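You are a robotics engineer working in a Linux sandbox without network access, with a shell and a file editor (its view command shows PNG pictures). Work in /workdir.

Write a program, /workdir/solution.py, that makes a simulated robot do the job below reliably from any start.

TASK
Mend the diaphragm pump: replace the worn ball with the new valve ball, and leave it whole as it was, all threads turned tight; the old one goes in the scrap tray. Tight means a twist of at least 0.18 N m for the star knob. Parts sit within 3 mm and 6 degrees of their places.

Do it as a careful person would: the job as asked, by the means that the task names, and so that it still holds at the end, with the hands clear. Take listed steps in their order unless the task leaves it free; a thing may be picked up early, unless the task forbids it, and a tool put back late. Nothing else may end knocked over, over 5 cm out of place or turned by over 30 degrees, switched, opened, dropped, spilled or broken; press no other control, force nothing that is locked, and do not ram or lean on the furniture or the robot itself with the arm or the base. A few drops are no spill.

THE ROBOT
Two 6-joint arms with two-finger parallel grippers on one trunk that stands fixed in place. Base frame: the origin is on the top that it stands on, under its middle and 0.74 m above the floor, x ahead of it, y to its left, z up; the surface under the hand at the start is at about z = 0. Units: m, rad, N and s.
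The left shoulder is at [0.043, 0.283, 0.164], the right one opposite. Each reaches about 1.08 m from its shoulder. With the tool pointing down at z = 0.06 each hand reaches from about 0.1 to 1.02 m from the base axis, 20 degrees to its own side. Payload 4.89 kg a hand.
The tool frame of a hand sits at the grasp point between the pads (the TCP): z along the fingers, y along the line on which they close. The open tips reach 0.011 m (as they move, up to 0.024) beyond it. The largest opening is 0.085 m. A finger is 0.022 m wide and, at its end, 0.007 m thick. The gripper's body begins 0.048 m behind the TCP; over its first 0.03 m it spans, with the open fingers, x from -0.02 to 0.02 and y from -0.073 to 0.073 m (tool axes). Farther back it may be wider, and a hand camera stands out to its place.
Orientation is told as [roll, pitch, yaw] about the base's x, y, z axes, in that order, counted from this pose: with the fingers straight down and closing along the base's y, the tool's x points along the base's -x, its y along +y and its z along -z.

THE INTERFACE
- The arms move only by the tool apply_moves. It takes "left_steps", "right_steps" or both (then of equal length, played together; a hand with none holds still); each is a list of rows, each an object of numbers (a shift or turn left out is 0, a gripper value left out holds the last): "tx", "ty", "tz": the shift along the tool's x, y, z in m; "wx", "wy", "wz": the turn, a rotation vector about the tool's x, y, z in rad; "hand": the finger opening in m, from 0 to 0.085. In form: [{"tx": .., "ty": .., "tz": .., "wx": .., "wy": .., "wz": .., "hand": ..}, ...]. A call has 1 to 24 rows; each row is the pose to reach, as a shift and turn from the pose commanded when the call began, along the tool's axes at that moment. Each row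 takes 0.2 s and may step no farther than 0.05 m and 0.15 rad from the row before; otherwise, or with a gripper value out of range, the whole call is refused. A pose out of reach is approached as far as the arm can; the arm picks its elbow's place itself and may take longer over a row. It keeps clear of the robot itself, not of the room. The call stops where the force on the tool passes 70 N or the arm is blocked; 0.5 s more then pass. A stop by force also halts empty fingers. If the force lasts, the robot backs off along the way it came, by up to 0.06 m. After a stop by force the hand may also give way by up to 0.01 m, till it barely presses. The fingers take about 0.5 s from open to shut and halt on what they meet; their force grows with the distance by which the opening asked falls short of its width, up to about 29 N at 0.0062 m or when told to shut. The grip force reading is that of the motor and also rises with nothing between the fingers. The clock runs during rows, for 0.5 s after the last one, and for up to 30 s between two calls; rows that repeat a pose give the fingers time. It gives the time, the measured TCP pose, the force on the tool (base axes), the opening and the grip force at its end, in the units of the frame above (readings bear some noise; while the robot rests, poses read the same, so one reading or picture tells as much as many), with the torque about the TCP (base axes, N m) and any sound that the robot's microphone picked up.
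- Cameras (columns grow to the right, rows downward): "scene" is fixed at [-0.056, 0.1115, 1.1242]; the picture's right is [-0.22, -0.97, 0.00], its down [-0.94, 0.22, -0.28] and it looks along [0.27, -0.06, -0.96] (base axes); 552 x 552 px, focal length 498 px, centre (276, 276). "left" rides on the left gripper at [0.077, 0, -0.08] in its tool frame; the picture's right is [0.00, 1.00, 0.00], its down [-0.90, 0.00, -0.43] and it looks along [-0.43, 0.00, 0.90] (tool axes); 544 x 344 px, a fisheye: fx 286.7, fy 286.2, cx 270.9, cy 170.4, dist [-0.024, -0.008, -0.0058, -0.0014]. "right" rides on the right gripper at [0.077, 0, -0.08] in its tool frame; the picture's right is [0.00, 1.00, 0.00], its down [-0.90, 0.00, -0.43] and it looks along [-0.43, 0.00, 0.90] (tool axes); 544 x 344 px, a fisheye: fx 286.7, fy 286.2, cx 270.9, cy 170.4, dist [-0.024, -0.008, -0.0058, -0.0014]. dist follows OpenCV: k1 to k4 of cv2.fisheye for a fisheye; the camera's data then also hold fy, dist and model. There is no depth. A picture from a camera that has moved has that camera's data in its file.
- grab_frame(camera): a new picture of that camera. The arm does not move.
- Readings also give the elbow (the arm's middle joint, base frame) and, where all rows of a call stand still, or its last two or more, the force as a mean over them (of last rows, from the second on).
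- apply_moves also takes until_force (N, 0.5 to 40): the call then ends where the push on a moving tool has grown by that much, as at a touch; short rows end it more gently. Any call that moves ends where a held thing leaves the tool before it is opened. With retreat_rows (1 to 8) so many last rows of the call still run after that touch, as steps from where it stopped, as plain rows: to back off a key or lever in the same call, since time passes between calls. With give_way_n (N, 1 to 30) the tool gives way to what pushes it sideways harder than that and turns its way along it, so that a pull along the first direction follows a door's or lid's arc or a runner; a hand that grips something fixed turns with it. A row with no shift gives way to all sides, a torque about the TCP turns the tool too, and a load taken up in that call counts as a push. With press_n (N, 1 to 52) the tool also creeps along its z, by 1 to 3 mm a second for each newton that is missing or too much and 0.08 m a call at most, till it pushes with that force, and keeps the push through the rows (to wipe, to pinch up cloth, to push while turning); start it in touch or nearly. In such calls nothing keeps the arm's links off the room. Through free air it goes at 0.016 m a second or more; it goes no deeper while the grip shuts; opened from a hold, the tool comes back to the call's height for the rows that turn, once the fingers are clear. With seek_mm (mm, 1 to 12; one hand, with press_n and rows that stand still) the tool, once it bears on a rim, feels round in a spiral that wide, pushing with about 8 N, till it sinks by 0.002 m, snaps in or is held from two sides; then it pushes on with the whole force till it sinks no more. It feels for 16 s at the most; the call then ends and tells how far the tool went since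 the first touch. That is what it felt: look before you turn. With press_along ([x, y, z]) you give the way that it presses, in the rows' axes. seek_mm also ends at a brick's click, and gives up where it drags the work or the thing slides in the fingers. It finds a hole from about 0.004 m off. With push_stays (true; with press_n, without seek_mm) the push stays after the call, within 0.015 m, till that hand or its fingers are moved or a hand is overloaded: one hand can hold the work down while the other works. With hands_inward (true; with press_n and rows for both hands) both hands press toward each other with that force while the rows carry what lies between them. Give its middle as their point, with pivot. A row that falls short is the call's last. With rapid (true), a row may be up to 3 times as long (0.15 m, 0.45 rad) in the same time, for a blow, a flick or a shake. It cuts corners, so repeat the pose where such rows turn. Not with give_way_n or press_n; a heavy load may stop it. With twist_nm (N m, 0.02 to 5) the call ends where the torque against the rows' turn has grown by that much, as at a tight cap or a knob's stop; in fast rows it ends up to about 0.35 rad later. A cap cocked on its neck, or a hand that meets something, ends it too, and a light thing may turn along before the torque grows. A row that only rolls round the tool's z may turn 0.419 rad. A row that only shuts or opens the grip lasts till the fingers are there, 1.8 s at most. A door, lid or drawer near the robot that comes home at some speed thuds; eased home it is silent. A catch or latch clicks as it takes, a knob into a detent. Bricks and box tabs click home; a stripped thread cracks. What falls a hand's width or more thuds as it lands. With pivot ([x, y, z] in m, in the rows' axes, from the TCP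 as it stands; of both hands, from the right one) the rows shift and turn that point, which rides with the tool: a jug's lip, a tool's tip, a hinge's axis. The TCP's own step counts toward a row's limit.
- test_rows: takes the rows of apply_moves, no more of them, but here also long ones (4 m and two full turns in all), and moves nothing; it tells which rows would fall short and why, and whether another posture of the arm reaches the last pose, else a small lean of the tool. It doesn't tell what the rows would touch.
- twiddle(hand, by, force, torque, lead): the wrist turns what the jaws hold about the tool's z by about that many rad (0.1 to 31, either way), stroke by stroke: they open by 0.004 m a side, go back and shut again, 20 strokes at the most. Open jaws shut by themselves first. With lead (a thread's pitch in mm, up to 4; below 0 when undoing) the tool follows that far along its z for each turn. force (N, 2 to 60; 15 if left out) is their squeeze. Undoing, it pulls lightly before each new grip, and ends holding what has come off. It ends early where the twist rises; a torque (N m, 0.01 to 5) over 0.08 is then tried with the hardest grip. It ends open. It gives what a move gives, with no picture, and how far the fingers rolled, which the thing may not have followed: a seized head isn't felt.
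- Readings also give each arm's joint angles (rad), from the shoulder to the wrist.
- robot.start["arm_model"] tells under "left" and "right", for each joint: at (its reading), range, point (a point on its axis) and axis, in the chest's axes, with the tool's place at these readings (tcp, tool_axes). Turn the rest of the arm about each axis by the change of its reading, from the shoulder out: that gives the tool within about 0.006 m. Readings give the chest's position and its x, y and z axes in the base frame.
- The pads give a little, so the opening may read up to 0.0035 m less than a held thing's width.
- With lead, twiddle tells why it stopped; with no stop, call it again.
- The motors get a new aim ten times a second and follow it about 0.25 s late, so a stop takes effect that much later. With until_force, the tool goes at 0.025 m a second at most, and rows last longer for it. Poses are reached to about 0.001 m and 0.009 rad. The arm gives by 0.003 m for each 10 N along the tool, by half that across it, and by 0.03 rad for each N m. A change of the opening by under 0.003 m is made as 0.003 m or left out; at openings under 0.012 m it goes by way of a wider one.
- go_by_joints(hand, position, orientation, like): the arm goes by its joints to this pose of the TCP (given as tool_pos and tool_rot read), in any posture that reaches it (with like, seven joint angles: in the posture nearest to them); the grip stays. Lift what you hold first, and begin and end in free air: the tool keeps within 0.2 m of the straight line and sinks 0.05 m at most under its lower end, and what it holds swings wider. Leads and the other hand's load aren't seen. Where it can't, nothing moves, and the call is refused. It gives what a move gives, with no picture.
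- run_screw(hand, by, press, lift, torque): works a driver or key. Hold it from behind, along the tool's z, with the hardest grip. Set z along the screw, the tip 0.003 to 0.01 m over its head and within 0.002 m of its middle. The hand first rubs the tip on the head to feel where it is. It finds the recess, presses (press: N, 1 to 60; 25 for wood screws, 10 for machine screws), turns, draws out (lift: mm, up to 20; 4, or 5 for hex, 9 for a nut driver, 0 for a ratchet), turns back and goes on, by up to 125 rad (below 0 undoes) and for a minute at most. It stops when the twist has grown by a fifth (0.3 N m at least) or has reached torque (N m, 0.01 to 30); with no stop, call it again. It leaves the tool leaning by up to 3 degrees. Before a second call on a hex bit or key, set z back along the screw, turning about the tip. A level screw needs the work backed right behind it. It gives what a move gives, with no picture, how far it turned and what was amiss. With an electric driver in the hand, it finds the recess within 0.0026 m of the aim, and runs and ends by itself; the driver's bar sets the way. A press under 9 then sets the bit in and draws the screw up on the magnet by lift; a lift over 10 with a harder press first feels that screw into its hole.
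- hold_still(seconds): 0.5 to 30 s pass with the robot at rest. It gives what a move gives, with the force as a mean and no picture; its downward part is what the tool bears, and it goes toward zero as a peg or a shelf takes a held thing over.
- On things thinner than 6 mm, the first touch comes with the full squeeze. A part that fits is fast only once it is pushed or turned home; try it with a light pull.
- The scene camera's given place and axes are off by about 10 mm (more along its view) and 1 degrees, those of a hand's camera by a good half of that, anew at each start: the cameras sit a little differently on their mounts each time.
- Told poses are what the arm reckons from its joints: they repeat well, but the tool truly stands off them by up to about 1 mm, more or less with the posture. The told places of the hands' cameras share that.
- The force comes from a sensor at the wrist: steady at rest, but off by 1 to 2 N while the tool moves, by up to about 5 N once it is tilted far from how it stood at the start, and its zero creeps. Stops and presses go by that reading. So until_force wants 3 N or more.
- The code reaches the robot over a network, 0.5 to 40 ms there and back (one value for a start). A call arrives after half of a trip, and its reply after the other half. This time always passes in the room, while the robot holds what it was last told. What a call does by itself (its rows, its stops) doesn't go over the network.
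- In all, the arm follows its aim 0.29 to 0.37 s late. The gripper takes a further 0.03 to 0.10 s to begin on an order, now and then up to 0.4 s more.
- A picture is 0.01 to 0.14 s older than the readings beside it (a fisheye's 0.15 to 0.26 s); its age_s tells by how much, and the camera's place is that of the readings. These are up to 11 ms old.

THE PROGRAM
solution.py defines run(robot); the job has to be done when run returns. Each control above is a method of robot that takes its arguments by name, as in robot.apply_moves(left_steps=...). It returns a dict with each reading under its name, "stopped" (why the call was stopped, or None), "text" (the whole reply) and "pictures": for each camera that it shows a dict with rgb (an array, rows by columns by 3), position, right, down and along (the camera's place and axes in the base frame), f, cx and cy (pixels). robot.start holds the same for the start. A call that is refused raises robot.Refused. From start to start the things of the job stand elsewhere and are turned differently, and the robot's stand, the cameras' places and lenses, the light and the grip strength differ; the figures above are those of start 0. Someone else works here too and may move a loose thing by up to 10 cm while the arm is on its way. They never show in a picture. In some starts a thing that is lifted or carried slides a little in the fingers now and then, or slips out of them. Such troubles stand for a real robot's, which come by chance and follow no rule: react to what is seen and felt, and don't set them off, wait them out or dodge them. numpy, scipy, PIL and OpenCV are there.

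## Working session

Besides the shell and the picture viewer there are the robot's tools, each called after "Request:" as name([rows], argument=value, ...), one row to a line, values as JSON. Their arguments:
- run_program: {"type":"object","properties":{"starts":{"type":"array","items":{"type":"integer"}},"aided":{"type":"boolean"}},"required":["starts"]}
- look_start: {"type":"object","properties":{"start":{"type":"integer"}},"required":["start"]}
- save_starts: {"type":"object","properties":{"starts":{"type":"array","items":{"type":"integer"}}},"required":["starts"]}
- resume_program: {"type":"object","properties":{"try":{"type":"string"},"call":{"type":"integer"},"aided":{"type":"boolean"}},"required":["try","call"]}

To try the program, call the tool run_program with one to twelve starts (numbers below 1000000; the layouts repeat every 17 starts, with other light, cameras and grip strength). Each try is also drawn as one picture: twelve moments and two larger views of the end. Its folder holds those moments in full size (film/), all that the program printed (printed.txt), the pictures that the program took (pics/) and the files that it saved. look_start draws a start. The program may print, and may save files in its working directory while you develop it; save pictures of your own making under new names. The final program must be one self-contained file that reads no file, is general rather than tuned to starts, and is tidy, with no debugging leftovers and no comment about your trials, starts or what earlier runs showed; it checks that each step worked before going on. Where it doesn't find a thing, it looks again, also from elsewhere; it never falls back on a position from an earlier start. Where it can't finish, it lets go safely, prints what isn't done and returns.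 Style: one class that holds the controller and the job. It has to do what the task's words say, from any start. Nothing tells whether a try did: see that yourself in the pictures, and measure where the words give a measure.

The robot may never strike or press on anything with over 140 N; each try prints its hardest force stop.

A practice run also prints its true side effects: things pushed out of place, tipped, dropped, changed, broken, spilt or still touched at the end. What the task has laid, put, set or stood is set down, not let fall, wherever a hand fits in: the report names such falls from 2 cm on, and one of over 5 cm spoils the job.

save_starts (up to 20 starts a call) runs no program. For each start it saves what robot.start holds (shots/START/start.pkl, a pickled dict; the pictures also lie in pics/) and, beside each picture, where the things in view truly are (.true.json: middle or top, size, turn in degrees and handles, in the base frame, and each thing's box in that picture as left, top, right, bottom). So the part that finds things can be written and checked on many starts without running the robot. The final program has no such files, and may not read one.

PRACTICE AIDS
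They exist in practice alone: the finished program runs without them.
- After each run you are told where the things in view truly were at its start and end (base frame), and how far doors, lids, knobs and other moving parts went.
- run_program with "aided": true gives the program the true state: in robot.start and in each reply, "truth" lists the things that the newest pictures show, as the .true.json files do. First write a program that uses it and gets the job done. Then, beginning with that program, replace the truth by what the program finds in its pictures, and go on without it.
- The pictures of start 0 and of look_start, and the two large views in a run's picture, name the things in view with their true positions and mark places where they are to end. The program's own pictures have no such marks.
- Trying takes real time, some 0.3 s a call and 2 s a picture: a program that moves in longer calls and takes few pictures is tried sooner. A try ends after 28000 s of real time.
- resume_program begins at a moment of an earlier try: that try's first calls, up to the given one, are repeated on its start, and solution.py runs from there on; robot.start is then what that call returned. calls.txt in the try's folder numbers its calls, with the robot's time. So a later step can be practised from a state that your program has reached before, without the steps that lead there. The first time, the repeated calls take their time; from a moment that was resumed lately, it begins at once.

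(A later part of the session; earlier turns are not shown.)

View /workdir/v/scenes0.png

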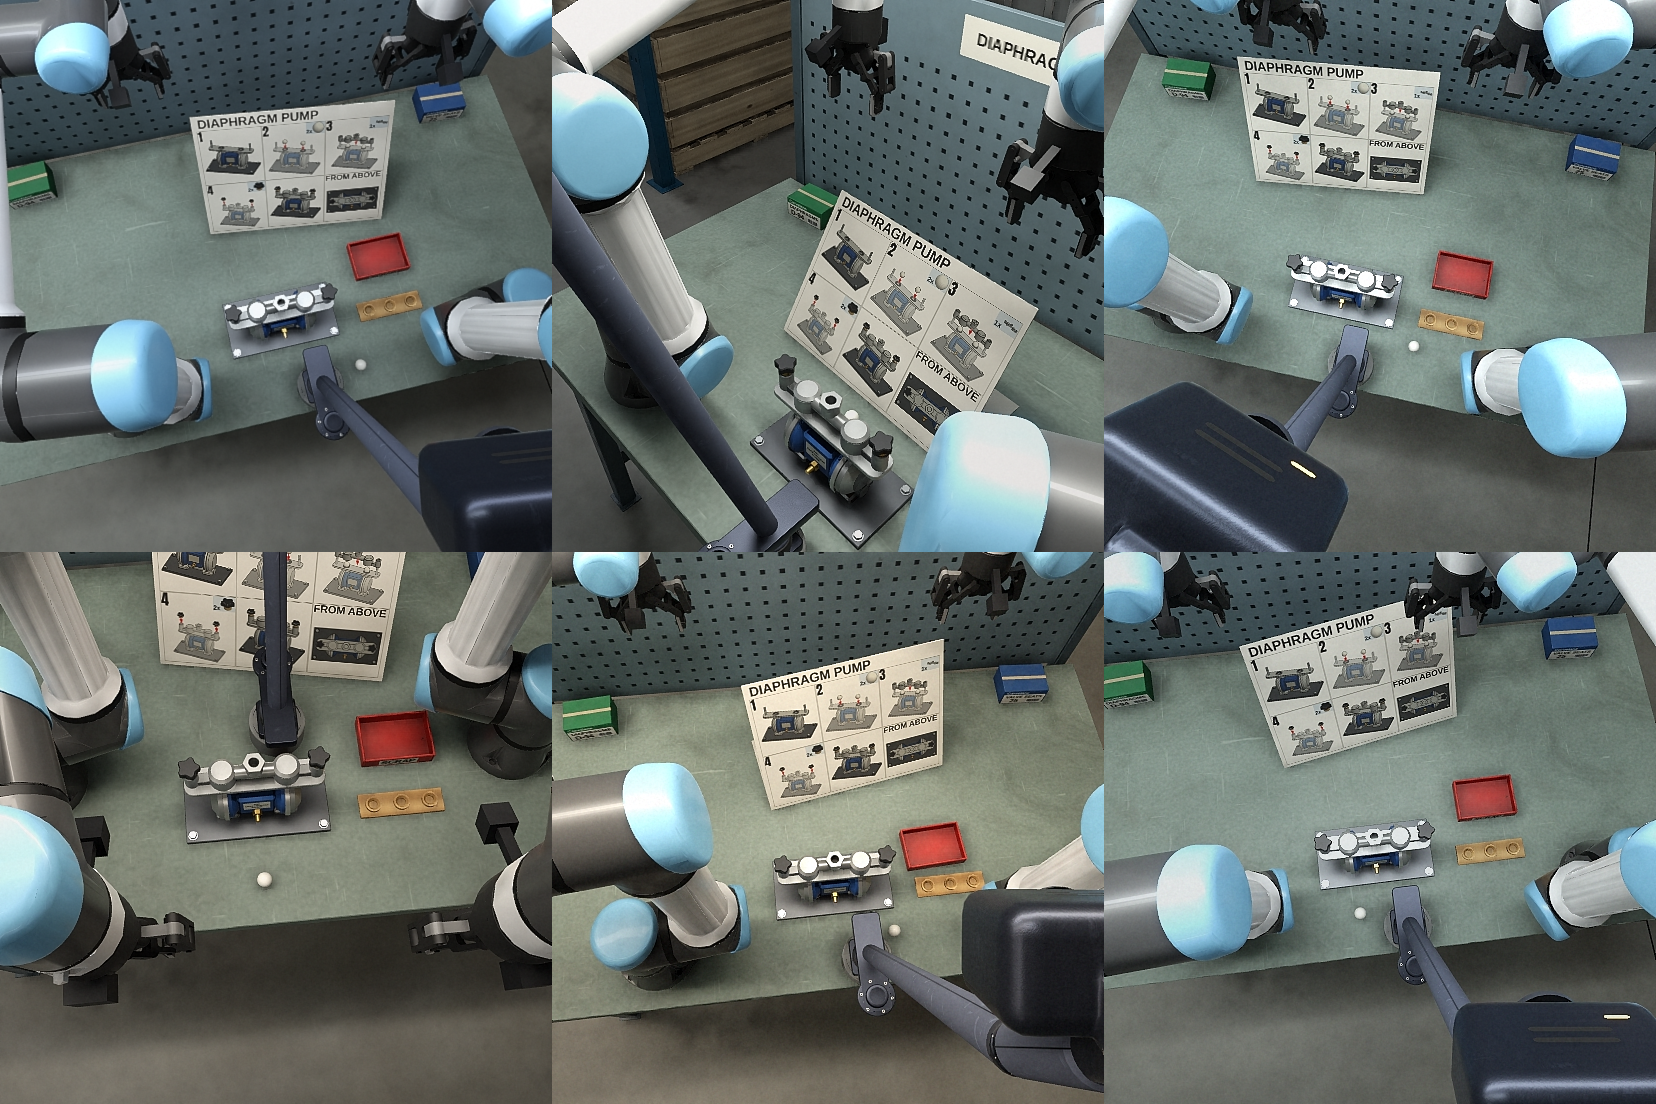

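View /workdir/v/scenes1.png

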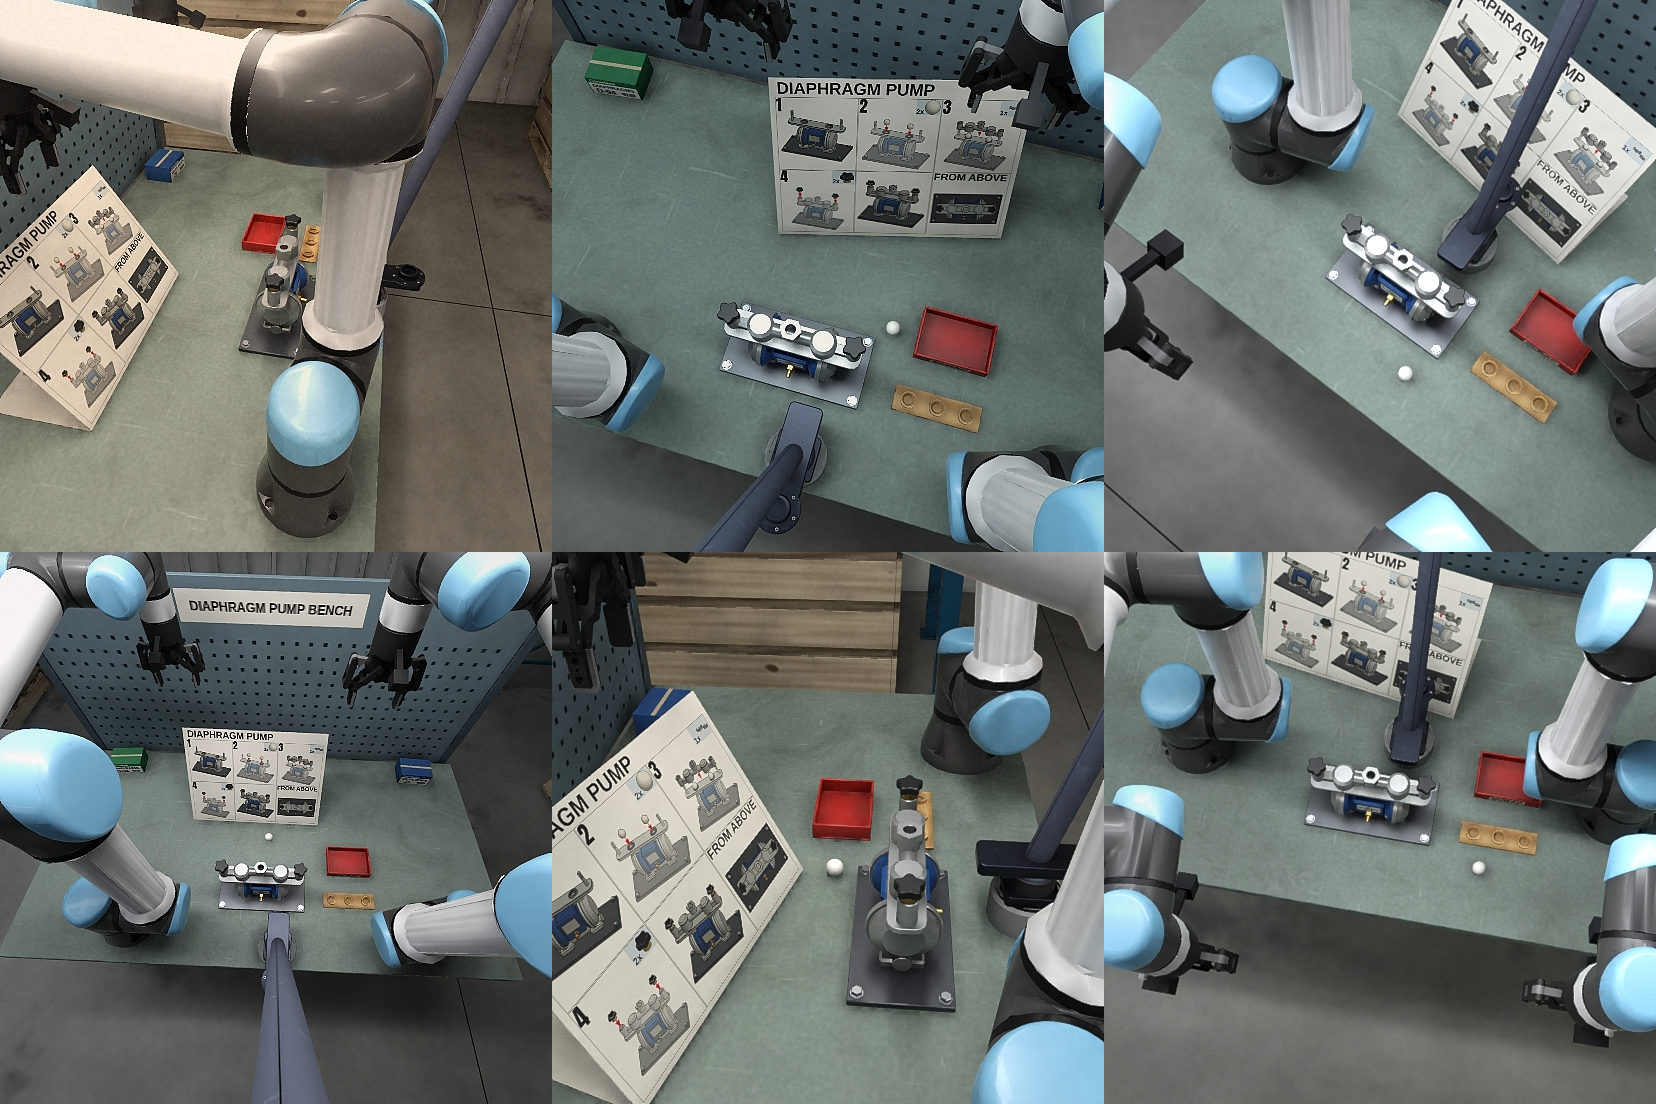

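View /workdir/v/scenes2.png

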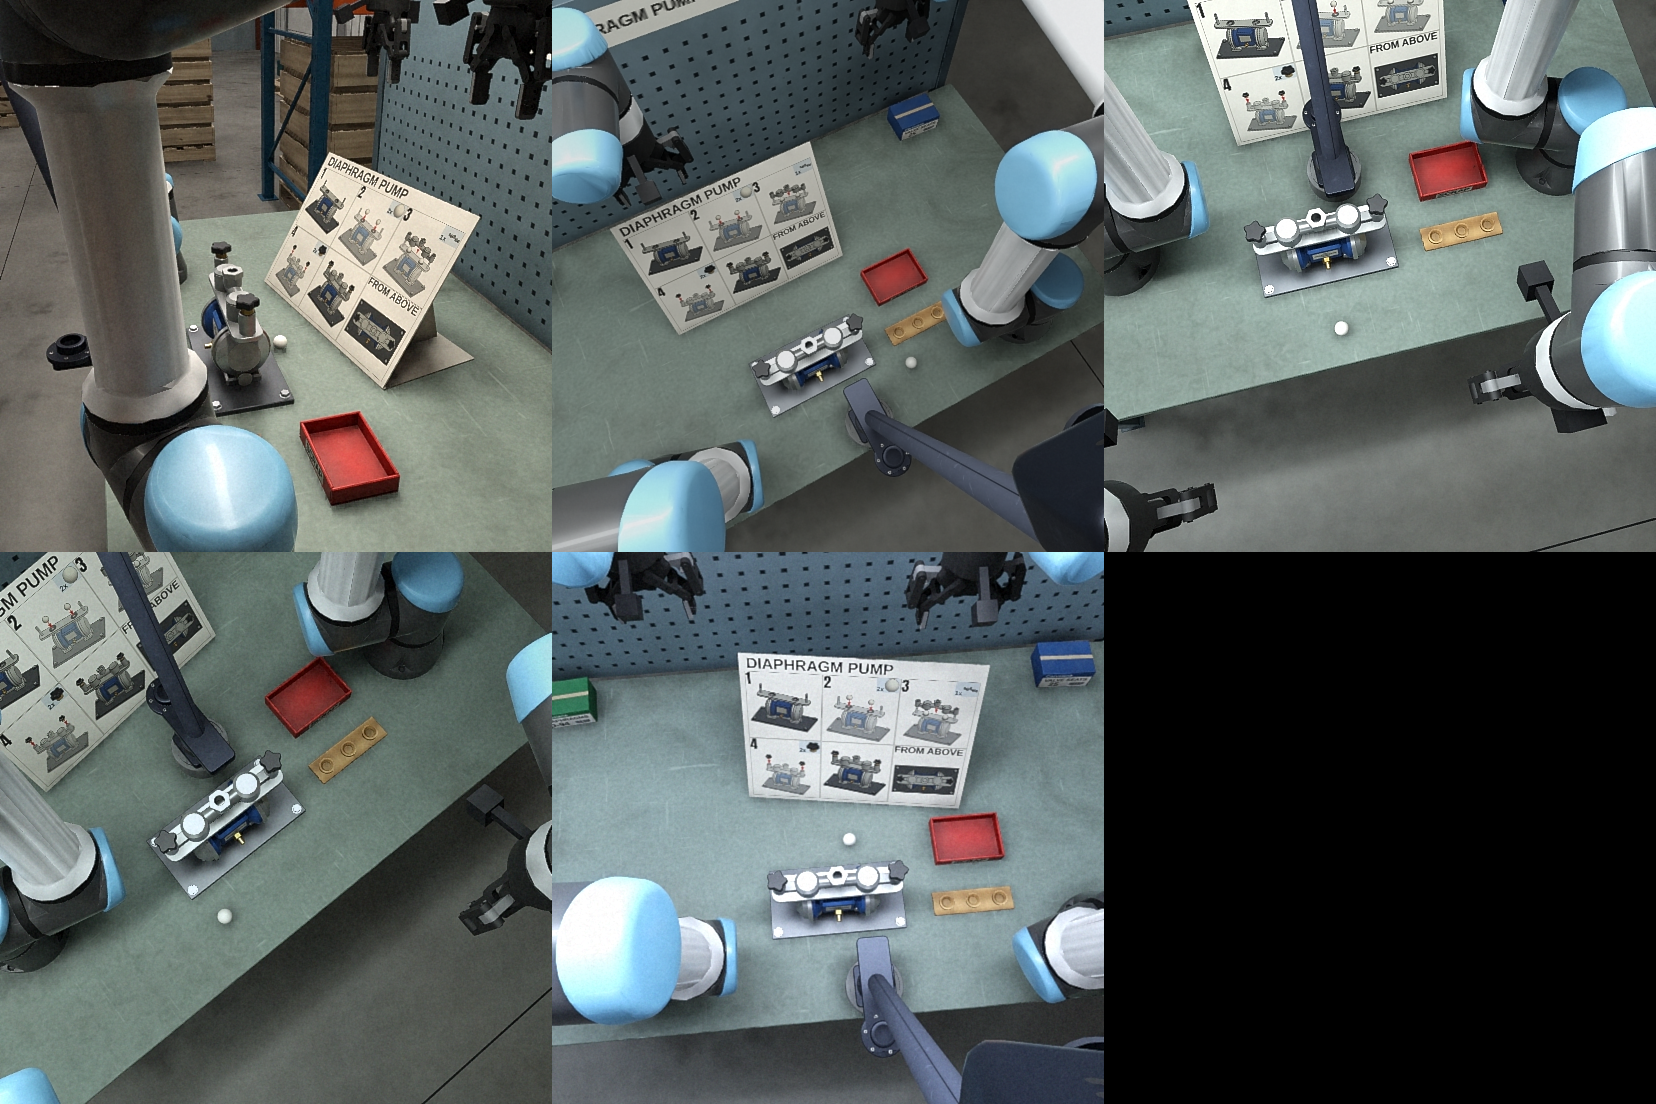

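```bash
cd /workdir; python3 -c "
import pickle,cv2
import numpy as np
g=lambda s,c='scene':pickle.load(open(f'shots/{s}/start.pkl','rb'))['pictures'][c]['rgb']
a=cv2.resize(g(10)[130:500,0:552],None,fx=2.6,fy=2.6,interpolation=cv2.INTER_CUBIC)
cv2.imwrite('v/a.png',a[:,:,::-1])
a=cv2.resize(g(16)[90:270,170:450],None,fx=5,fy=5,interpolation=cv2.INTER_CUBIC)
cv2.imwrite('v/b.png',a[:,:,::-1])
a=cv2.resize(g(3)[130:360,160:460],None,fx=5,fy=5,interpolation=cv2.INTER_CUBIC)
cv2.imwrite('v/c.png',a[:,:,::-1])
for s in range(17):
    d=pickle.load(open(f'shots/{s}/start.pkl','rb'))['pictures']
    print(s,[(c,d[c]['rgb'].shape,d[c]['f'],d[c].get('model'),d[c]['cx'],d[c]['cy'],d[c].get('dist')) for c in ('left','right')], d['scene']['rgb'].shape, d['scene'].get('model'))
"
```

```text
0 [('left', (344, 544, 3), 286.7, 'fisheye', 270.9, 170.4, array([-0.024 , -0.008 , -0.0058, -0.0014])), ('right', (344, 544, 3), 286.7, 'fisheye', 270.9, 170.4, array([-0.024 , -0.008 , -0.0058, -0.0014]))] (552, 552, 3) None
1 [('left', (344, 544, 3), 286.7, 'fisheye', 270.9, 170.4, array([-0.024 , -0.008 , -0.0058, -0.0014])), ('right', (344, 544, 3), 286.7, 'fisheye', 270.9, 170.4, array([-0.024 , -0.008 , -0.0058, -0.0014]))] (552, 552, 3) None
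2 [('left', (344, 544, 3), 286.7, 'fisheye', 270.9, 170.4, array([-0.024 , -0.008 , -0.0058, -0.0014])), ('right', (344, 544, 3), 286.7, 'fisheye', 270.9, 170.4, array([-0.024 , -0.008 , -0.0058, -0.0014]))] (552, 552, 3) None
3 [('left', (344, 544, 3), 286.7, 'fisheye', 270.9, 170.4, array([-0.024 , -0.008 , -0.0058, -0.0014])), ('right', (344, 544, 3), 286.7, 'fisheye', 270.9, 170.4, array([-0.024 , -0.008 , -0.0058, -0.0014]))] (552, 552, 3) None
4 [('left', (344, 544, 3), 286.7, 'fisheye', 270.9, 170.4, array([-0.024 , -0.008 , -0.0058, -0.0014])), ('right', (344, 544, 3), 286.7, 'fisheye', 270.9, 170.4, array([-0.024 , -0.008 , -0.0058, -0.0014]))] (552, 552, 3) None
5 [('left', (344, 544, 3), 286.7, 'fisheye', 270.9, 170.4, array([-0.024 , -0.008 , -0.0058, -0.0014])), ('right', (344, 544, 3), 286.7, 'fisheye', 270.9, 170.4, array([-0.024 , -0.008 , -0.0058, -0.0014]))] (552, 552, 3) None
6 [('left', (344, 544, 3), 286.7, 'fisheye', 270.9, 170.4, array([-0.024 , -0.008 , -0.0058, -0.0014])), ('right', (344, 544, 3), 286.7, 'fisheye', 270.9, 170.4, array([-0.024 , -0.008 , -0.0058, -0.0014]))] (552, 552, 3) None
7 [('left', (344, 544, 3), 286.7, 'fisheye', 270.9, 170.4, array([-0.024 , -0.008 , -0.0058, -0.0014])), ('right', (344, 544, 3), 286.7, 'fisheye', 270.9, 170.4, array([-0.024 , -0.008 , -0.0058, -0.0014]))] (552, 552, 3) None
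8 [('left', (344, 544, 3), 286.7, 'fisheye', 270.9, 170.4, array([-0.024 , -0.008 , -0.0058, -0.0014])), ('right', (344, 544, 3), 286.7, 'fisheye', 270.9, 170.4, array([-0.024 , -0.008 , -0.0058, -0.0014]))] (552, 552, 3) None
9 [('left', (344, 544, 3), 286.7, 'fisheye', 270.9, 170.4, array([-0.024 , -0.008 , -0.0058, -0.0014])), ('right', (344, 544, 3), 286.7, 'fisheye', 270.9, 170.4, array([-0.024 , -0.008 , -0.0058, -0.0014]))] (552, 552, 3) None
10 [('left', (344, 544, 3), 286.7, 'fisheye', 270.9, 170.4, array([-0.024 , -0.008 , -0.0058, -0.0014])), ('right', (344, 544, 3), 286.7, 'fisheye', 270.9, 170.4, array([-0.024 , -0.008 , -0.0058, -0.0014]))] (552, 552, 3) None
11 [('left', (344, 544, 3), 286.7, 'fisheye', 270.9, 170.4, array([-0.024 , -0.008 , -0.0058, -0.0014])), ('right', (344, 544, 3), 286.7, 'fisheye', 270.9, 170.4, array([-0.024 , -0.008 , -0.0058, -0.0014]))] (552, 552, 3) None
12 [('left', (344, 544, 3), 286.7, 'fisheye', 270.9, 170.4, array([-0.024 , -0.008 , -0.0058, -0.0014])), ('right', (344, 544, 3), 286.7, 'fisheye', 270.9, 170.4, array([-0.024 , -0.008 , -0.0058, -0.0014]))] (552, 552, 3) None
13 [('left', (344, 544, 3), 286.7, 'fisheye', 270.9, 170.4, array([-0.024 , -0.008 , -0.0058, -0.0014])), ('right', (344, 544, 3), 286.7, 'fisheye', 270.9, 170.4, array([-0.024 , -0.008 , -0.0058, -0.0014]))] (552, 552, 3) None
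14 [('left', (344, 544, 3), 286.7, 'fisheye', 270.9, 170.4, array([-0.024 , -0.008 , -0.0058, -0.0014])), ('right', (344, 544, 3), 286.7, 'fisheye', 270.9, 170.4, array([-0.024 , -0.008 , -0.0058, -0.0014]))] (552, 552, 3) None
15 [('left', (344, 544, 3), 286.7, 'fisheye', 270.9, 170.4, array([-0.024 , -0.008 , -0.0058, -0.0014])), ('right', (344, 544, 3), 286.7, 'fisheye', 270.9, 170.4, array([-0.024 , -0.008 , -0.0058, -0.0014]))] (552, 552, 3) None
16 [('left', (344, 544, 3), 286.7, 'fisheye', 270.9, 170.4, array([-0.024 , -0.008 , -0.0058, -0.0014])), ('right', (344, 544, 3), 286.7, 'fisheye', 270.9, 170.4, array([-0.024 , -0.008 , -0.0058, -0.0014]))] (552, 552, 3) None
```

View /workdir/v/a.png

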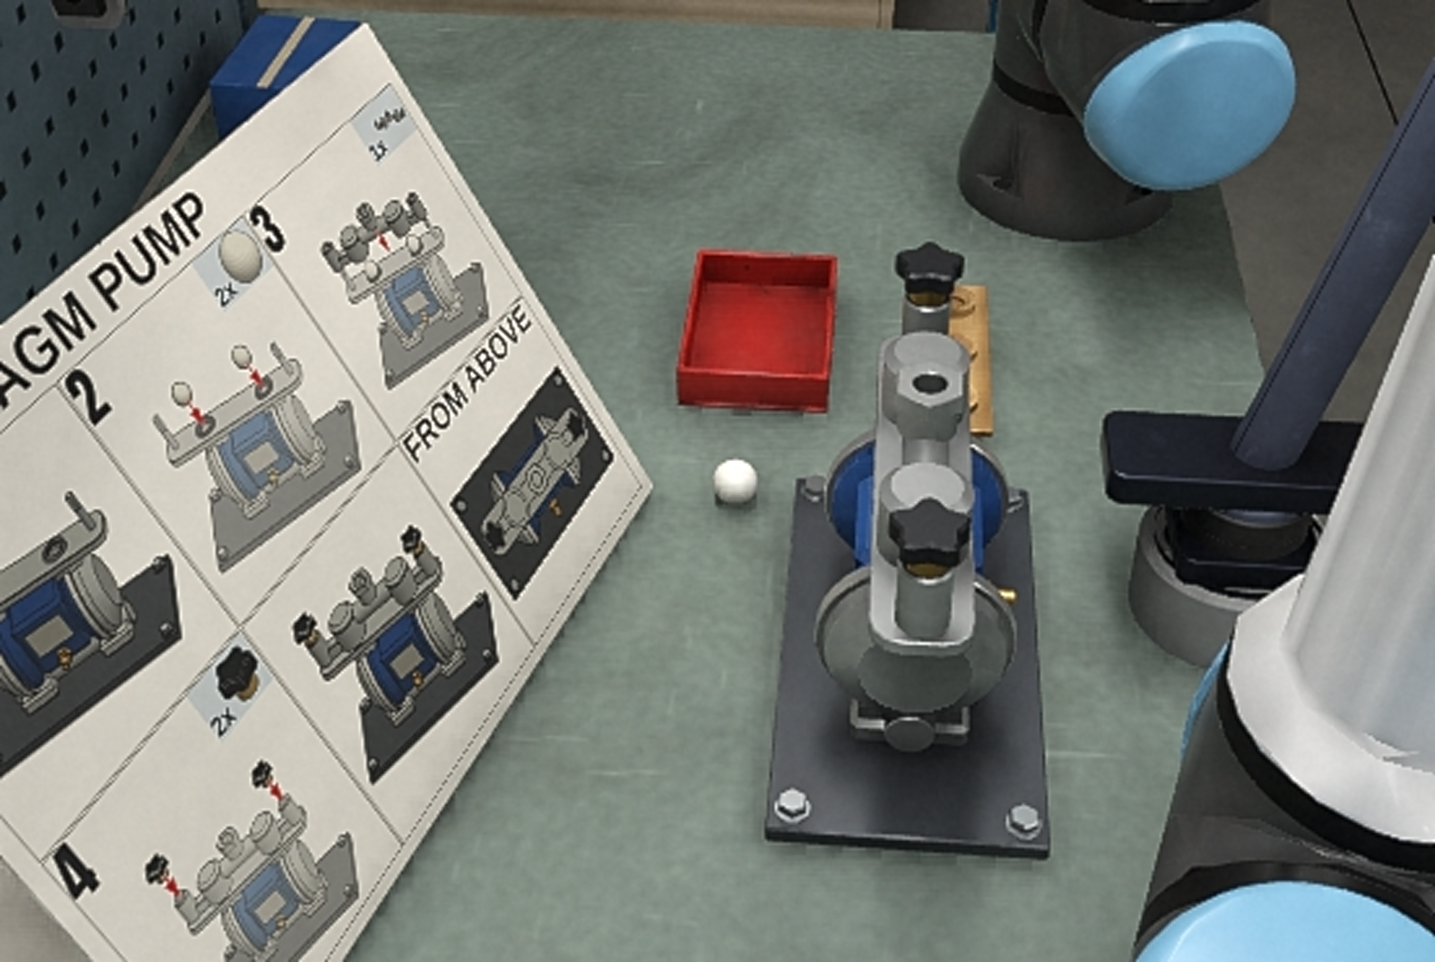

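View /workdir/v/c.png

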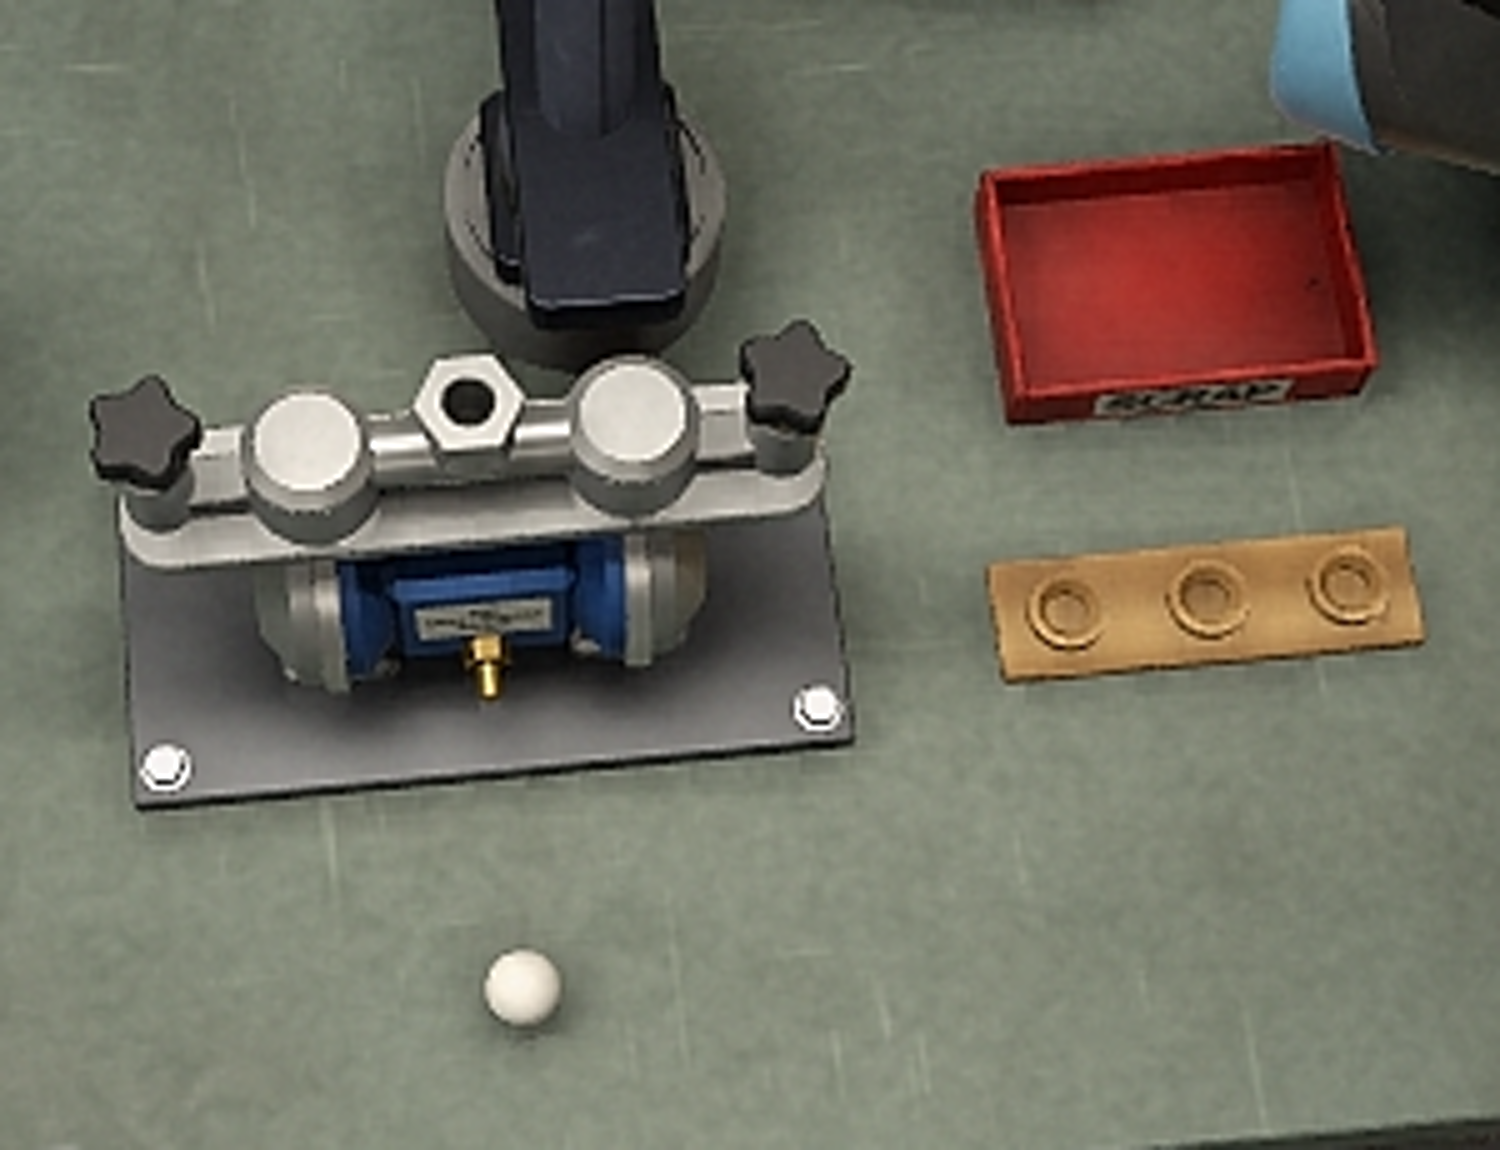

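```bash
mkdir -p /workdir/dev; cd /workdir; cat > dev/base.py <<'EOF'
import numpy as np, cv2, pickle, math
from scipy.spatial.transform import Rotation as Rot
R0=np.diag([-1.,1.,-1.])
def Rof(rpy): return Rot.from_euler('xyz',rpy).as_matrix()@R0
def rpyof(R): return Rot.from_matrix(R@R0).as_euler('xyz')
def Ryaw(y,pitch=0,roll=0): return Rof([roll,pitch,y])
class B:
    def __init__(s,robot):
        s.r=robot; s.last=robot.start; s.n=0; s.shots=[]
    def pose(s,h):
        return np.array(s.last[h+'_tool_pos'],float),Rof(s.last[h+'_tool_rot'])
    def call(s,name,verbose=False,**k):
        o=getattr(s.r,name)(**k)
        if 'left_tool_pos' in o: s.last=o
        if verbose: print('>>',name,{a:b for a,b in k.items() if 'steps' not in a}); print(o['text'])
        return o
    def rows(s,h,p,R=None,hand=None,step=0.04,astep=0.13,n=None):
        p0,Ra=s.pose(h)
        if R is None: R=Ra
        d=Ra.T@(np.array(p)-p0); w=Rot.from_matrix(Ra.T@R).as_rotvec()
        n=n or max(1,int(np.ceil(max(np.linalg.norm(d)/step,np.linalg.norm(w)/astep))))
        out=[]
        for i in range(1,n+1):
            f=i/n
            r=dict(zip(['tx','ty','tz','wx','wy','wz'],[float(x) for x in np.r_[d*f,w*f]]))
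            if hand is not None: r['hand']=float(hand)
            out.append(r)
        return out
    def move(s,h,p,R=None,hand=None,step=0.04,astep=0.13,verbose=False,**k):
        if R is None: R=s.pose(h)[1]
        for _ in range(6):
            rows=s.rows(h,p,R,hand,step,astep)
            o=s.call('apply_moves',verbose=verbose,**{h+'_steps':rows[:24]},**k)
            if o['stopped'] or len(rows)<=24: break
        q,Q=s.pose(h)
        print('move',h,np.round(p,4),'err',np.round((q-p)*1000,1),np.round(np.degrees(Rot.from_matrix(Q@R.T).as_rotvec()),2),'stop',o['stopped'],'F',o[h+'_force'],'w',o[h+'_gripper_width'],'q',o[h+'_joint angles'],'t',o['clock'])
        return o
    def grip(s,h,w,n=1,verbose=False):
        o=s.call('apply_moves',verbose=verbose,**{h+'_steps':[{'hand':float(w)}]*n})
        print('grip',h,w,'->',o[h+'_gripper_width'],o[h+'_gripper_force'],'F',o[h+'_force'],'T',o[h+'_ft_torque'],o['stopped'])
        return o
    def shot(s,cam,tag=''):
        o=s.r.grab_frame(camera=cam)
        p=dict(o['pictures'][cam]); p['tag']=tag; p['cam']=cam; p['truth']=o.get('truth')
        p['read']={k:v for k,v in s.last.items() if k not in('pictures','text','truth','arm_model')}
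        s.shots.append(p)
        pickle.dump(s.shots,open('shots.pkl','wb'))
        return p
EOF
cat > dev/e1.py <<'EOF'
def run(robot):
    b=B(robot)
    print([k for k in robot.start]); print(robot.start.get('truth'))
    print([m for m in dir(robot) if not m.startswith('_')])
    o=b.move('left',[0.25,0.2,0.40],Ryaw(0),verbose=True)
    print(o.keys(), o['pictures'].keys())
    o=robot.grab_frame(camera='left'); print(o.keys(), o['text'])
    b.shot('left','a')
    b.move('left',[0.165,0.147,0.30],Ryaw(0)); b.shot('left','b')
    b.move('left',[0.165,0.147,0.30],Ryaw(-np.pi/2)); b.shot('left','c'); b.shot('scene')
    b.move('left',[0.165,0.147,0.22],Ryaw(-np.pi/2)); b.shot('left','d')
    b.move('left',[0.165,0.05,0.22],Ryaw(-np.pi/2)); b.shot('left','e')
    b.move('left',[0.165,0.05,0.22],Ryaw(-np.pi*0.99)); b.shot('left','f'); b.shot('scene')
    b.move('left',[0.165,0.05,0.30],Ryaw(-np.pi*0.99,0)); b.shot('left','g')
    b.move('left',[0.165,0.05,0.30],Ryaw(-np.pi*0.99,0.43)); b.shot('left','h')
    b.move('left',[0.165,0.05,0.30],Ryaw(-np.pi*0.99,-0.43)); b.shot('left','i')
    b.move('left',[0.165,0.05,0.30],Ryaw(-np.pi/2,0));
    b.move('left',[0.165,0.05,0.30],Ryaw(0,0)); b.shot('left','j')
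    b.move('left',[0.165,0.05,0.22],Ryaw(0,0)); b.shot('left','k')
EOF
cat dev/base.py dev/e1.py > solution.py
```

```text
(no output)
```

Request:
run_program(starts=[0], aided=true)

```text
start 0: the program ran to its end; ended at 25 s after 26 calls; force stops 0; side effects: none; picture: runs/002_start0/film.png
truly, at the start (base frame, m): valve ball middle [0.023, -0.101, 0.013], turned 16.0 degrees; outlet manifold middle [0.165, 0.05, 0.149], turned -90.0 degrees; star knob middle [0.165, 0.147, 0.167], turned -90.0 degrees; star knob middle [0.165, -0.049, 0.167], turned -90.0 degrees; scrap tray top [0.26, -0.21, 0.004], turned -90.0 degrees; leaflet middle [0.478, -0.053, 0.133], turned -97.0 degrees
truly, at the end (base frame, m): valve ball middle [0.023, -0.101, 0.013], turned 16.0 degrees; outlet manifold middle [0.165, 0.05, 0.149], turned -90.0 degrees; star knob middle [0.165, 0.147, 0.167], turned -90.0 degrees; star knob middle [0.165, -0.049, 0.167], turned -90.0 degrees; scrap tray top [0.26, -0.21, 0.004], turned -90.0 degrees; ball rest middle [0.14, -0.205, 0.006], turned -90.0 degrees; scrap tray middle [0.26, -0.21, 0.014], turned -90.0 degrees; leaflet middle [0.478, -0.053, 0.133], turned -97.0 degrees
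[0.25 0.2  0.4 ] err [-0.6  0.7  0.5] [ 0.   -0.23  0.  ] stop None F [0.6, 0.0, -0.2] w 0.0851 q [0.379, -0.539, 0.0, 1.817, 1.279, 1.573, 0.379] t 2.1
dict_keys(['stopped', 'text', 'clock', 'left_tool_pos', 'left_tool_rot', 'left_force', 'left_ft_torque', 'left_gripper_width', 'left_gripper_force', 'left_joint angles', 'left_elbow', 'right_tool_pos', 'right_tool_rot', 'right_force', 'right_ft_torque', 'right_gripper_width', 'right_gripper_force', 'right_joint angles', 'right_elbow', "left joints allow a turn about the tool's z of", 'chest position', 'chest axes', 'truth', 'pictures']) dict_keys([])
dict_keys(['stopped', 'text', 'taken', 'truth', 'pictures']) taken
move left [0.165 0.147 0.3  ] err [-0.8 -0.6  0.3] [0.11 0.   0.  ] stop None F [0.4, 0.2, 0.1] w 0.0851 q [0.733, -0.574, 0.0, 2.089, 1.515, 1.573, 0.733] t 3.7
move left [0.165 0.147 0.3  ] err [ 0.3  0.6 -0.1] [ 0.    0.11 -0.01] stop None F [0.1, -0.4, -0.1] w 0.0851 q [0.723, -0.576, 0.0, 2.091, 1.513, 1.569, -0.848] t 7.0
move left [0.165 0.147 0.22 ] err [-0.2 -0.7  0.2] [0.11 0.17 0.1 ] stop None F [0.3, -0.1, 0.6] w 0.0851 q [0.73, -0.56, 0.0, 2.288, 1.724, 1.569, -0.841] t 8.1
move left [0.165 0.05  0.22 ] err [-0.1  0.2 -0.4] [ 0.17  0.11 -0.01] stop None F [0.2, -0.1, 0.4] w 0.0851 q [0.939, -0.274, 0.0, 2.133, 1.855, 1.571, -0.632] t 9.4
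move left [0.165 0.05  0.22 ] err [ 0.7 -0.1  0.6] [-0.28 -0.18  0.01] stop None F [0.2, -0.3, 0.1] w 0.0851 q [0.937, -0.279, 0.0, 2.135, 1.862, 1.571, -2.171] t 12.6
move left [0.165 0.05  0.3  ] err [-0.6  0.2  0.2] [-0.39 -0.3   0.18] stop None F [0.0, -0.3, -0.6] w 0.0851 q [0.939, -0.318, 0.0, 1.957, 1.646, 1.571, -2.168] t 13.7
move left [0.165 0.05  0.3  ] err [0.1 0.3 0. ] [ 0.31  0.24 -0.02] stop None F [-0.6, -0.3, 0.2] w 0.0851 q [1.19, -0.328, 0.0, 2.056, 1.878, 1.97, -1.955] t 15.2
move left [0.165 0.05  0.3  ] err [ 0.  -0.1  0.1] [-0.26  0.05  0.02] stop None F [1.4, 0.0, -0.1] w 0.0851 q [0.733, -0.208, 0.0, 1.854, 1.326, 1.274, -2.426] t 17.4
move left [0.165 0.05  0.3  ] err [ 0.3 -0.2 -0.2] [ 0.23 -0.   -0.41] stop None F [-0.3, 0.1, -0.4] w 0.0851 q [0.939, -0.309, 0.0, 1.948, 1.635, 1.573, -0.639] t 20.7
move left [0.165 0.05  0.3  ] err [ 0.3 -0.2 -0.5] [0.11 0.23 0.29] stop None F [0.1, 0.1, 0.1] w 0.0851 q [0.937, -0.309, 0.0, 1.95, 1.637, 1.569, 0.941] t 24.0
move left [0.165 0.05  0.22 ] err [-0.3  0.1  0.7] [-0.   -0.29 -0.29] stop None F [0.1, 0.1, 0.5] w 0.0851 q [0.942, -0.278, 0.0, 2.133, 1.861, 1.574, 0.937] t 25.1
```

```bash
cd /workdir; ls -R runs/002_start0 | head -80; head -c 5000 runs/002_start0/printed.txt; cat runs/002_start0/calls.txt | head -30
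```

```text
runs/002_start0:
calls.txt
film
film.png
pics
printed.txt
shots.pkl
solution.py

runs/002_start0/film:
00_0s.png
01_7s.png
02_7s.png
03_7s.png
04_7s.png
05_13s.png
06_13s.png
07_13s.png
08_13s.png
09_21s.png
10_21s.png
11_25s.png

runs/002_start0/pics:
000_left.json
000_left.png
000_right.json
000_right.png
000_scene.json
000_scene.png
002_left.json
002_left.png
003_left.json
003_left.png
005_left.json
005_left.png
008_left.json
008_left.png
009_scene.json
009_scene.png
011_left.json
011_left.png
013_left.json
013_left.png
016_left.json
016_left.png
017_scene.json
017_scene.png
019_left.json
019_left.png
021_left.json
021_left.png
023_left.json
023_left.png
027_left.json
027_left.png
029_left.json
029_left.png
['stopped', 'text', 'clock', 'left_tool_pos', 'left_tool_rot', 'left_force', 'left_ft_torque', 'left_gripper_width', 'left_gripper_force', 'left_joint angles', 'left_elbow', 'right_tool_pos', 'right_tool_rot', 'right_force', 'right_ft_torque', 'right_gripper_width', 'right_gripper_force', 'right_joint angles', 'right_elbow', 'chest position', 'chest axes', 'truth', 'pictures', 'arm_model']
[{'name': 'valve ball', 'centre': [0.023, -0.101, 0.013], 'size': [0.025, 0.025, 0.025], 'yaw': 16.0, 'tilt': 0, 'foot_top_z': [0.0, 0.025]}, {'name': 'outlet manifold', 'centre': [0.165, 0.05, 0.149], 'size': [0.22, 0.042, 0.054], 'yaw': -90.0, 'tilt': 0, 'foot_top_z': [0.122, 0.176]}, {'name': 'star knob', 'centre': [0.165, 0.147, 0.167], 'size': [0.033, 0.035, 0.022], 'yaw': -90.0, 'tilt': 0, 'foot_top_z': [0.156, 0.178]}, {'name': 'star knob', 'centre': [0.165, -0.049, 0.167], 'size': [0.033, 0.035, 0.022], 'yaw': -90.0, 'tilt': 0, 'foot_top_z': [0.156, 0.178]}, {'name': 'scrap tray', 'top': [0.26, -0.21, 0.004], 'size': [0.12, 0.08], 'yaw': -90.0}, {'name': 'leaflet',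 'centre': [0.478, -0.053, 0.133], 'size': [0.42, 0.193, 0.265], 'yaw': -97.0, 'tilt': 0, 'foot_top_z': [0.0, 0.265]}]
['Refused', 'start']
>> apply_moves {}
clock: 2.1
left_tool_pos: [0.2494, 0.2007, 0.4005]
left_tool_rot: [0.0, -0.004, 0.0]
left_force: [0.6, 0.0, -0.2]
left_ft_torque: [0.0, 0.1, 0.01]
left_gripper_width: 0.0851
left_gripper_force: 0.1
left_joint angles: [0.379, -0.539, 0.0, 1.817, 1.279, 1.573, 0.379]
left_elbow: [-0.1462, 0.4941, 0.5289]
right_tool_pos: [0.4173, -0.2253, 0.4632]
right_tool_rot: [0.0, -0.001, 0.0]
right_force: [0.1, -0.2, -0.1]
right_ft_torque: [0.03, 0.0, 0.0]
right_gripper_width: 0.0851
right_gripper_force: 0.1
right_joint angles: [0.162, -0.208, 0.0, 1.454, 1.248, 1.571, 0.162]
right_elbow: [-0.0279, -0.4271, 0.5801]
left joints allow a turn about the tool's z of: [3.316, -2.618]
chest position: [0.0001, 0.0, 0.1638]
chest axes: [[1.0, 0.0001, 0.0], [-0.0001, 1.0, 0.0], [0.0, 0.0, 1.0]]
move left [0.25 0.2  0.4 ] err [-0.6  0.7  0.5] [ 0.   -0.23  0.  ] stop None F [0.6, 0.0, -0.2] w 0.0851 q [0.379, -0.539, 0.0, 1.817, 1.279, 1.573, 0.379] t 2.1
dict_keys(['stopped', 'text', 'clock', 'left_tool_pos', 'left_tool_rot', 'left_force', 'left_ft_torque', 'left_gripper_width', 'left_gripper_force', 'left_joint angles', 'left_elbow', 'right_tool_pos', 'right_tool_rot', 'right_force', 'right_ft_torque', 'right_gripper_width', 'right_gripper_force', 'right_joint angles', 'right_elbow', "left joints allow a turn about the tool's z of", 'chest position', 'chest axes', 'truth', 'pictures']) dict_keys([])
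dict_keys(['stopped', 'text', 'taken', 'truth', 'pictures']) taken
move left [0.165 0.147 0.3  ] err [-0.8 -0.6  0.3] [0.11 0.   0.  ] stop None F [0.4, 0.2, 0.1] w 0.0851 q [0.733, -0.574, 0.0, 2.089, 1.515, 1.573, 0.733] t 3.7
move left [0.165 0.147 0.3  ] err [ 0.3  0.6 -0.1] [ 0.    0.11 -0.01] stop None F [0.1, -0.4, -0.1] w 0.0851 q [0.723, -0.576, 0.0, 2.091, 1.513, 1.569, -0.848] t 7.0
move left [0.165 0.147 0.22 ] err [-0.2 -0.7  0.2] [0.11 0.17 0.1 ] stop None F [0.3, -0.1, 0.6] w 0.0851 q [0.73, -0.56, 0.0, 2.288, 1.724, 1.569, -0.841] t 8.1
move left [0.165 0.05  0.22 ] err [-0.1  0.2 -0.4] [ 0.17  0.11 -0.01] stop None F [0.2, -0.1, 0.4] w 0.0851 q [0.939, -0.274, 0.0, 2.133, 1.855, 1.571, -0.632] t 9.4
move left [0.165 0.05  0.22 ] err [ 0.7 -0.1  0.6] [-0.28 -0.18  0.01] stop None F [0.2, -0.3, 0.1] w 0.0851 q [0.937, -0.279, 0.0, 2.135, 1.862, 1.571, -2.171] t 12.6
move left [0.165 0.05  0.3  ] err [-0.6  0.2  0.2] [-0.39 -0.3   0.18] stop None F [0.0, -0.3, -0.6] w 0.0851 q [0.939, -0.318, 0.0, 1.957, 1.646, 1.571, -2.168] t 13.7
move left [0.165 0.05  0.3  ] err [0.1 0.3 0. ] [ 0.31  0.24 -0.02] stop None F [-0.6, -0.3, 0.2] w 0.0851 q [1.19, -0.328, 0.0, 2.056, 1.878, 1.97, -1.955] t 15.2
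move left [0.165 0.05  0.3  ] err [ 0.  -0.1  0.1] [-0.26  0.05  0.02] stop None F [1.4, 0.0, -0.1] w 0.0851 q [0.733, -0.208, 0.0, 1.854, 1.326, 1.274, -2.426] t 17.4
move left [0.165 0.05  0.3  ] err [ 0.3 -0.2 -0.2] [ 0.23 -0.   -0.41] stop None F [-0.3, 0.1, -0.4] w 0.0851 q [0.939, -0.309, 0.0, 1.948, 1.635, 1.573, -0.639] t 20.7
move left [0.165 0.05  0.3  ] err [ 0.3 -0.2 -0.5] [0.11 0.23 0.29] stop None F [0.1, 0.1, 0.1] w 0.0851 q [0.937, -0.309, 0.0, 1.95, 1.637, 1.569, 0.941] t 24.0
move left [0.165 0.05  0.22 ] err [-0.3  0.1  0.7] [-0.   -0.29 -0.29] stop None F [0.1, 0.1, 0.5] w 0.0851 q [0.942, -0.278, 0.0, 2.133, 1.861, 1.574, 0.937] t 25.1
1 2.1 s apply_moves
2 2.1 s grab_frame
3 2.2 s grab_frame
4 3.7 s apply_moves
5 3.7 s grab_frame
6 7.0 s apply_moves
7 7.0 s grab_frame
8 7.0 s grab_frame
9 8.1 s apply_moves
10 8.1 s grab_frame
11 9.4 s apply_moves
12 9.5 s grab_frame
13 12.6 s apply_moves
14 12.6 s grab_frame
15 12.6 s grab_frame
16 13.7 s apply_moves
17 13.7 s grab_frame
18 15.2 s apply_moves
19 15.2 s grab_frame
20 17.4 s apply_moves
21 17.4 s grab_frame
22 20.7 s apply_moves
23 24.0 s apply_moves
24 24.0 s grab_frame
25 25.1 s apply_moves
26 25.1 s grab_frame
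```

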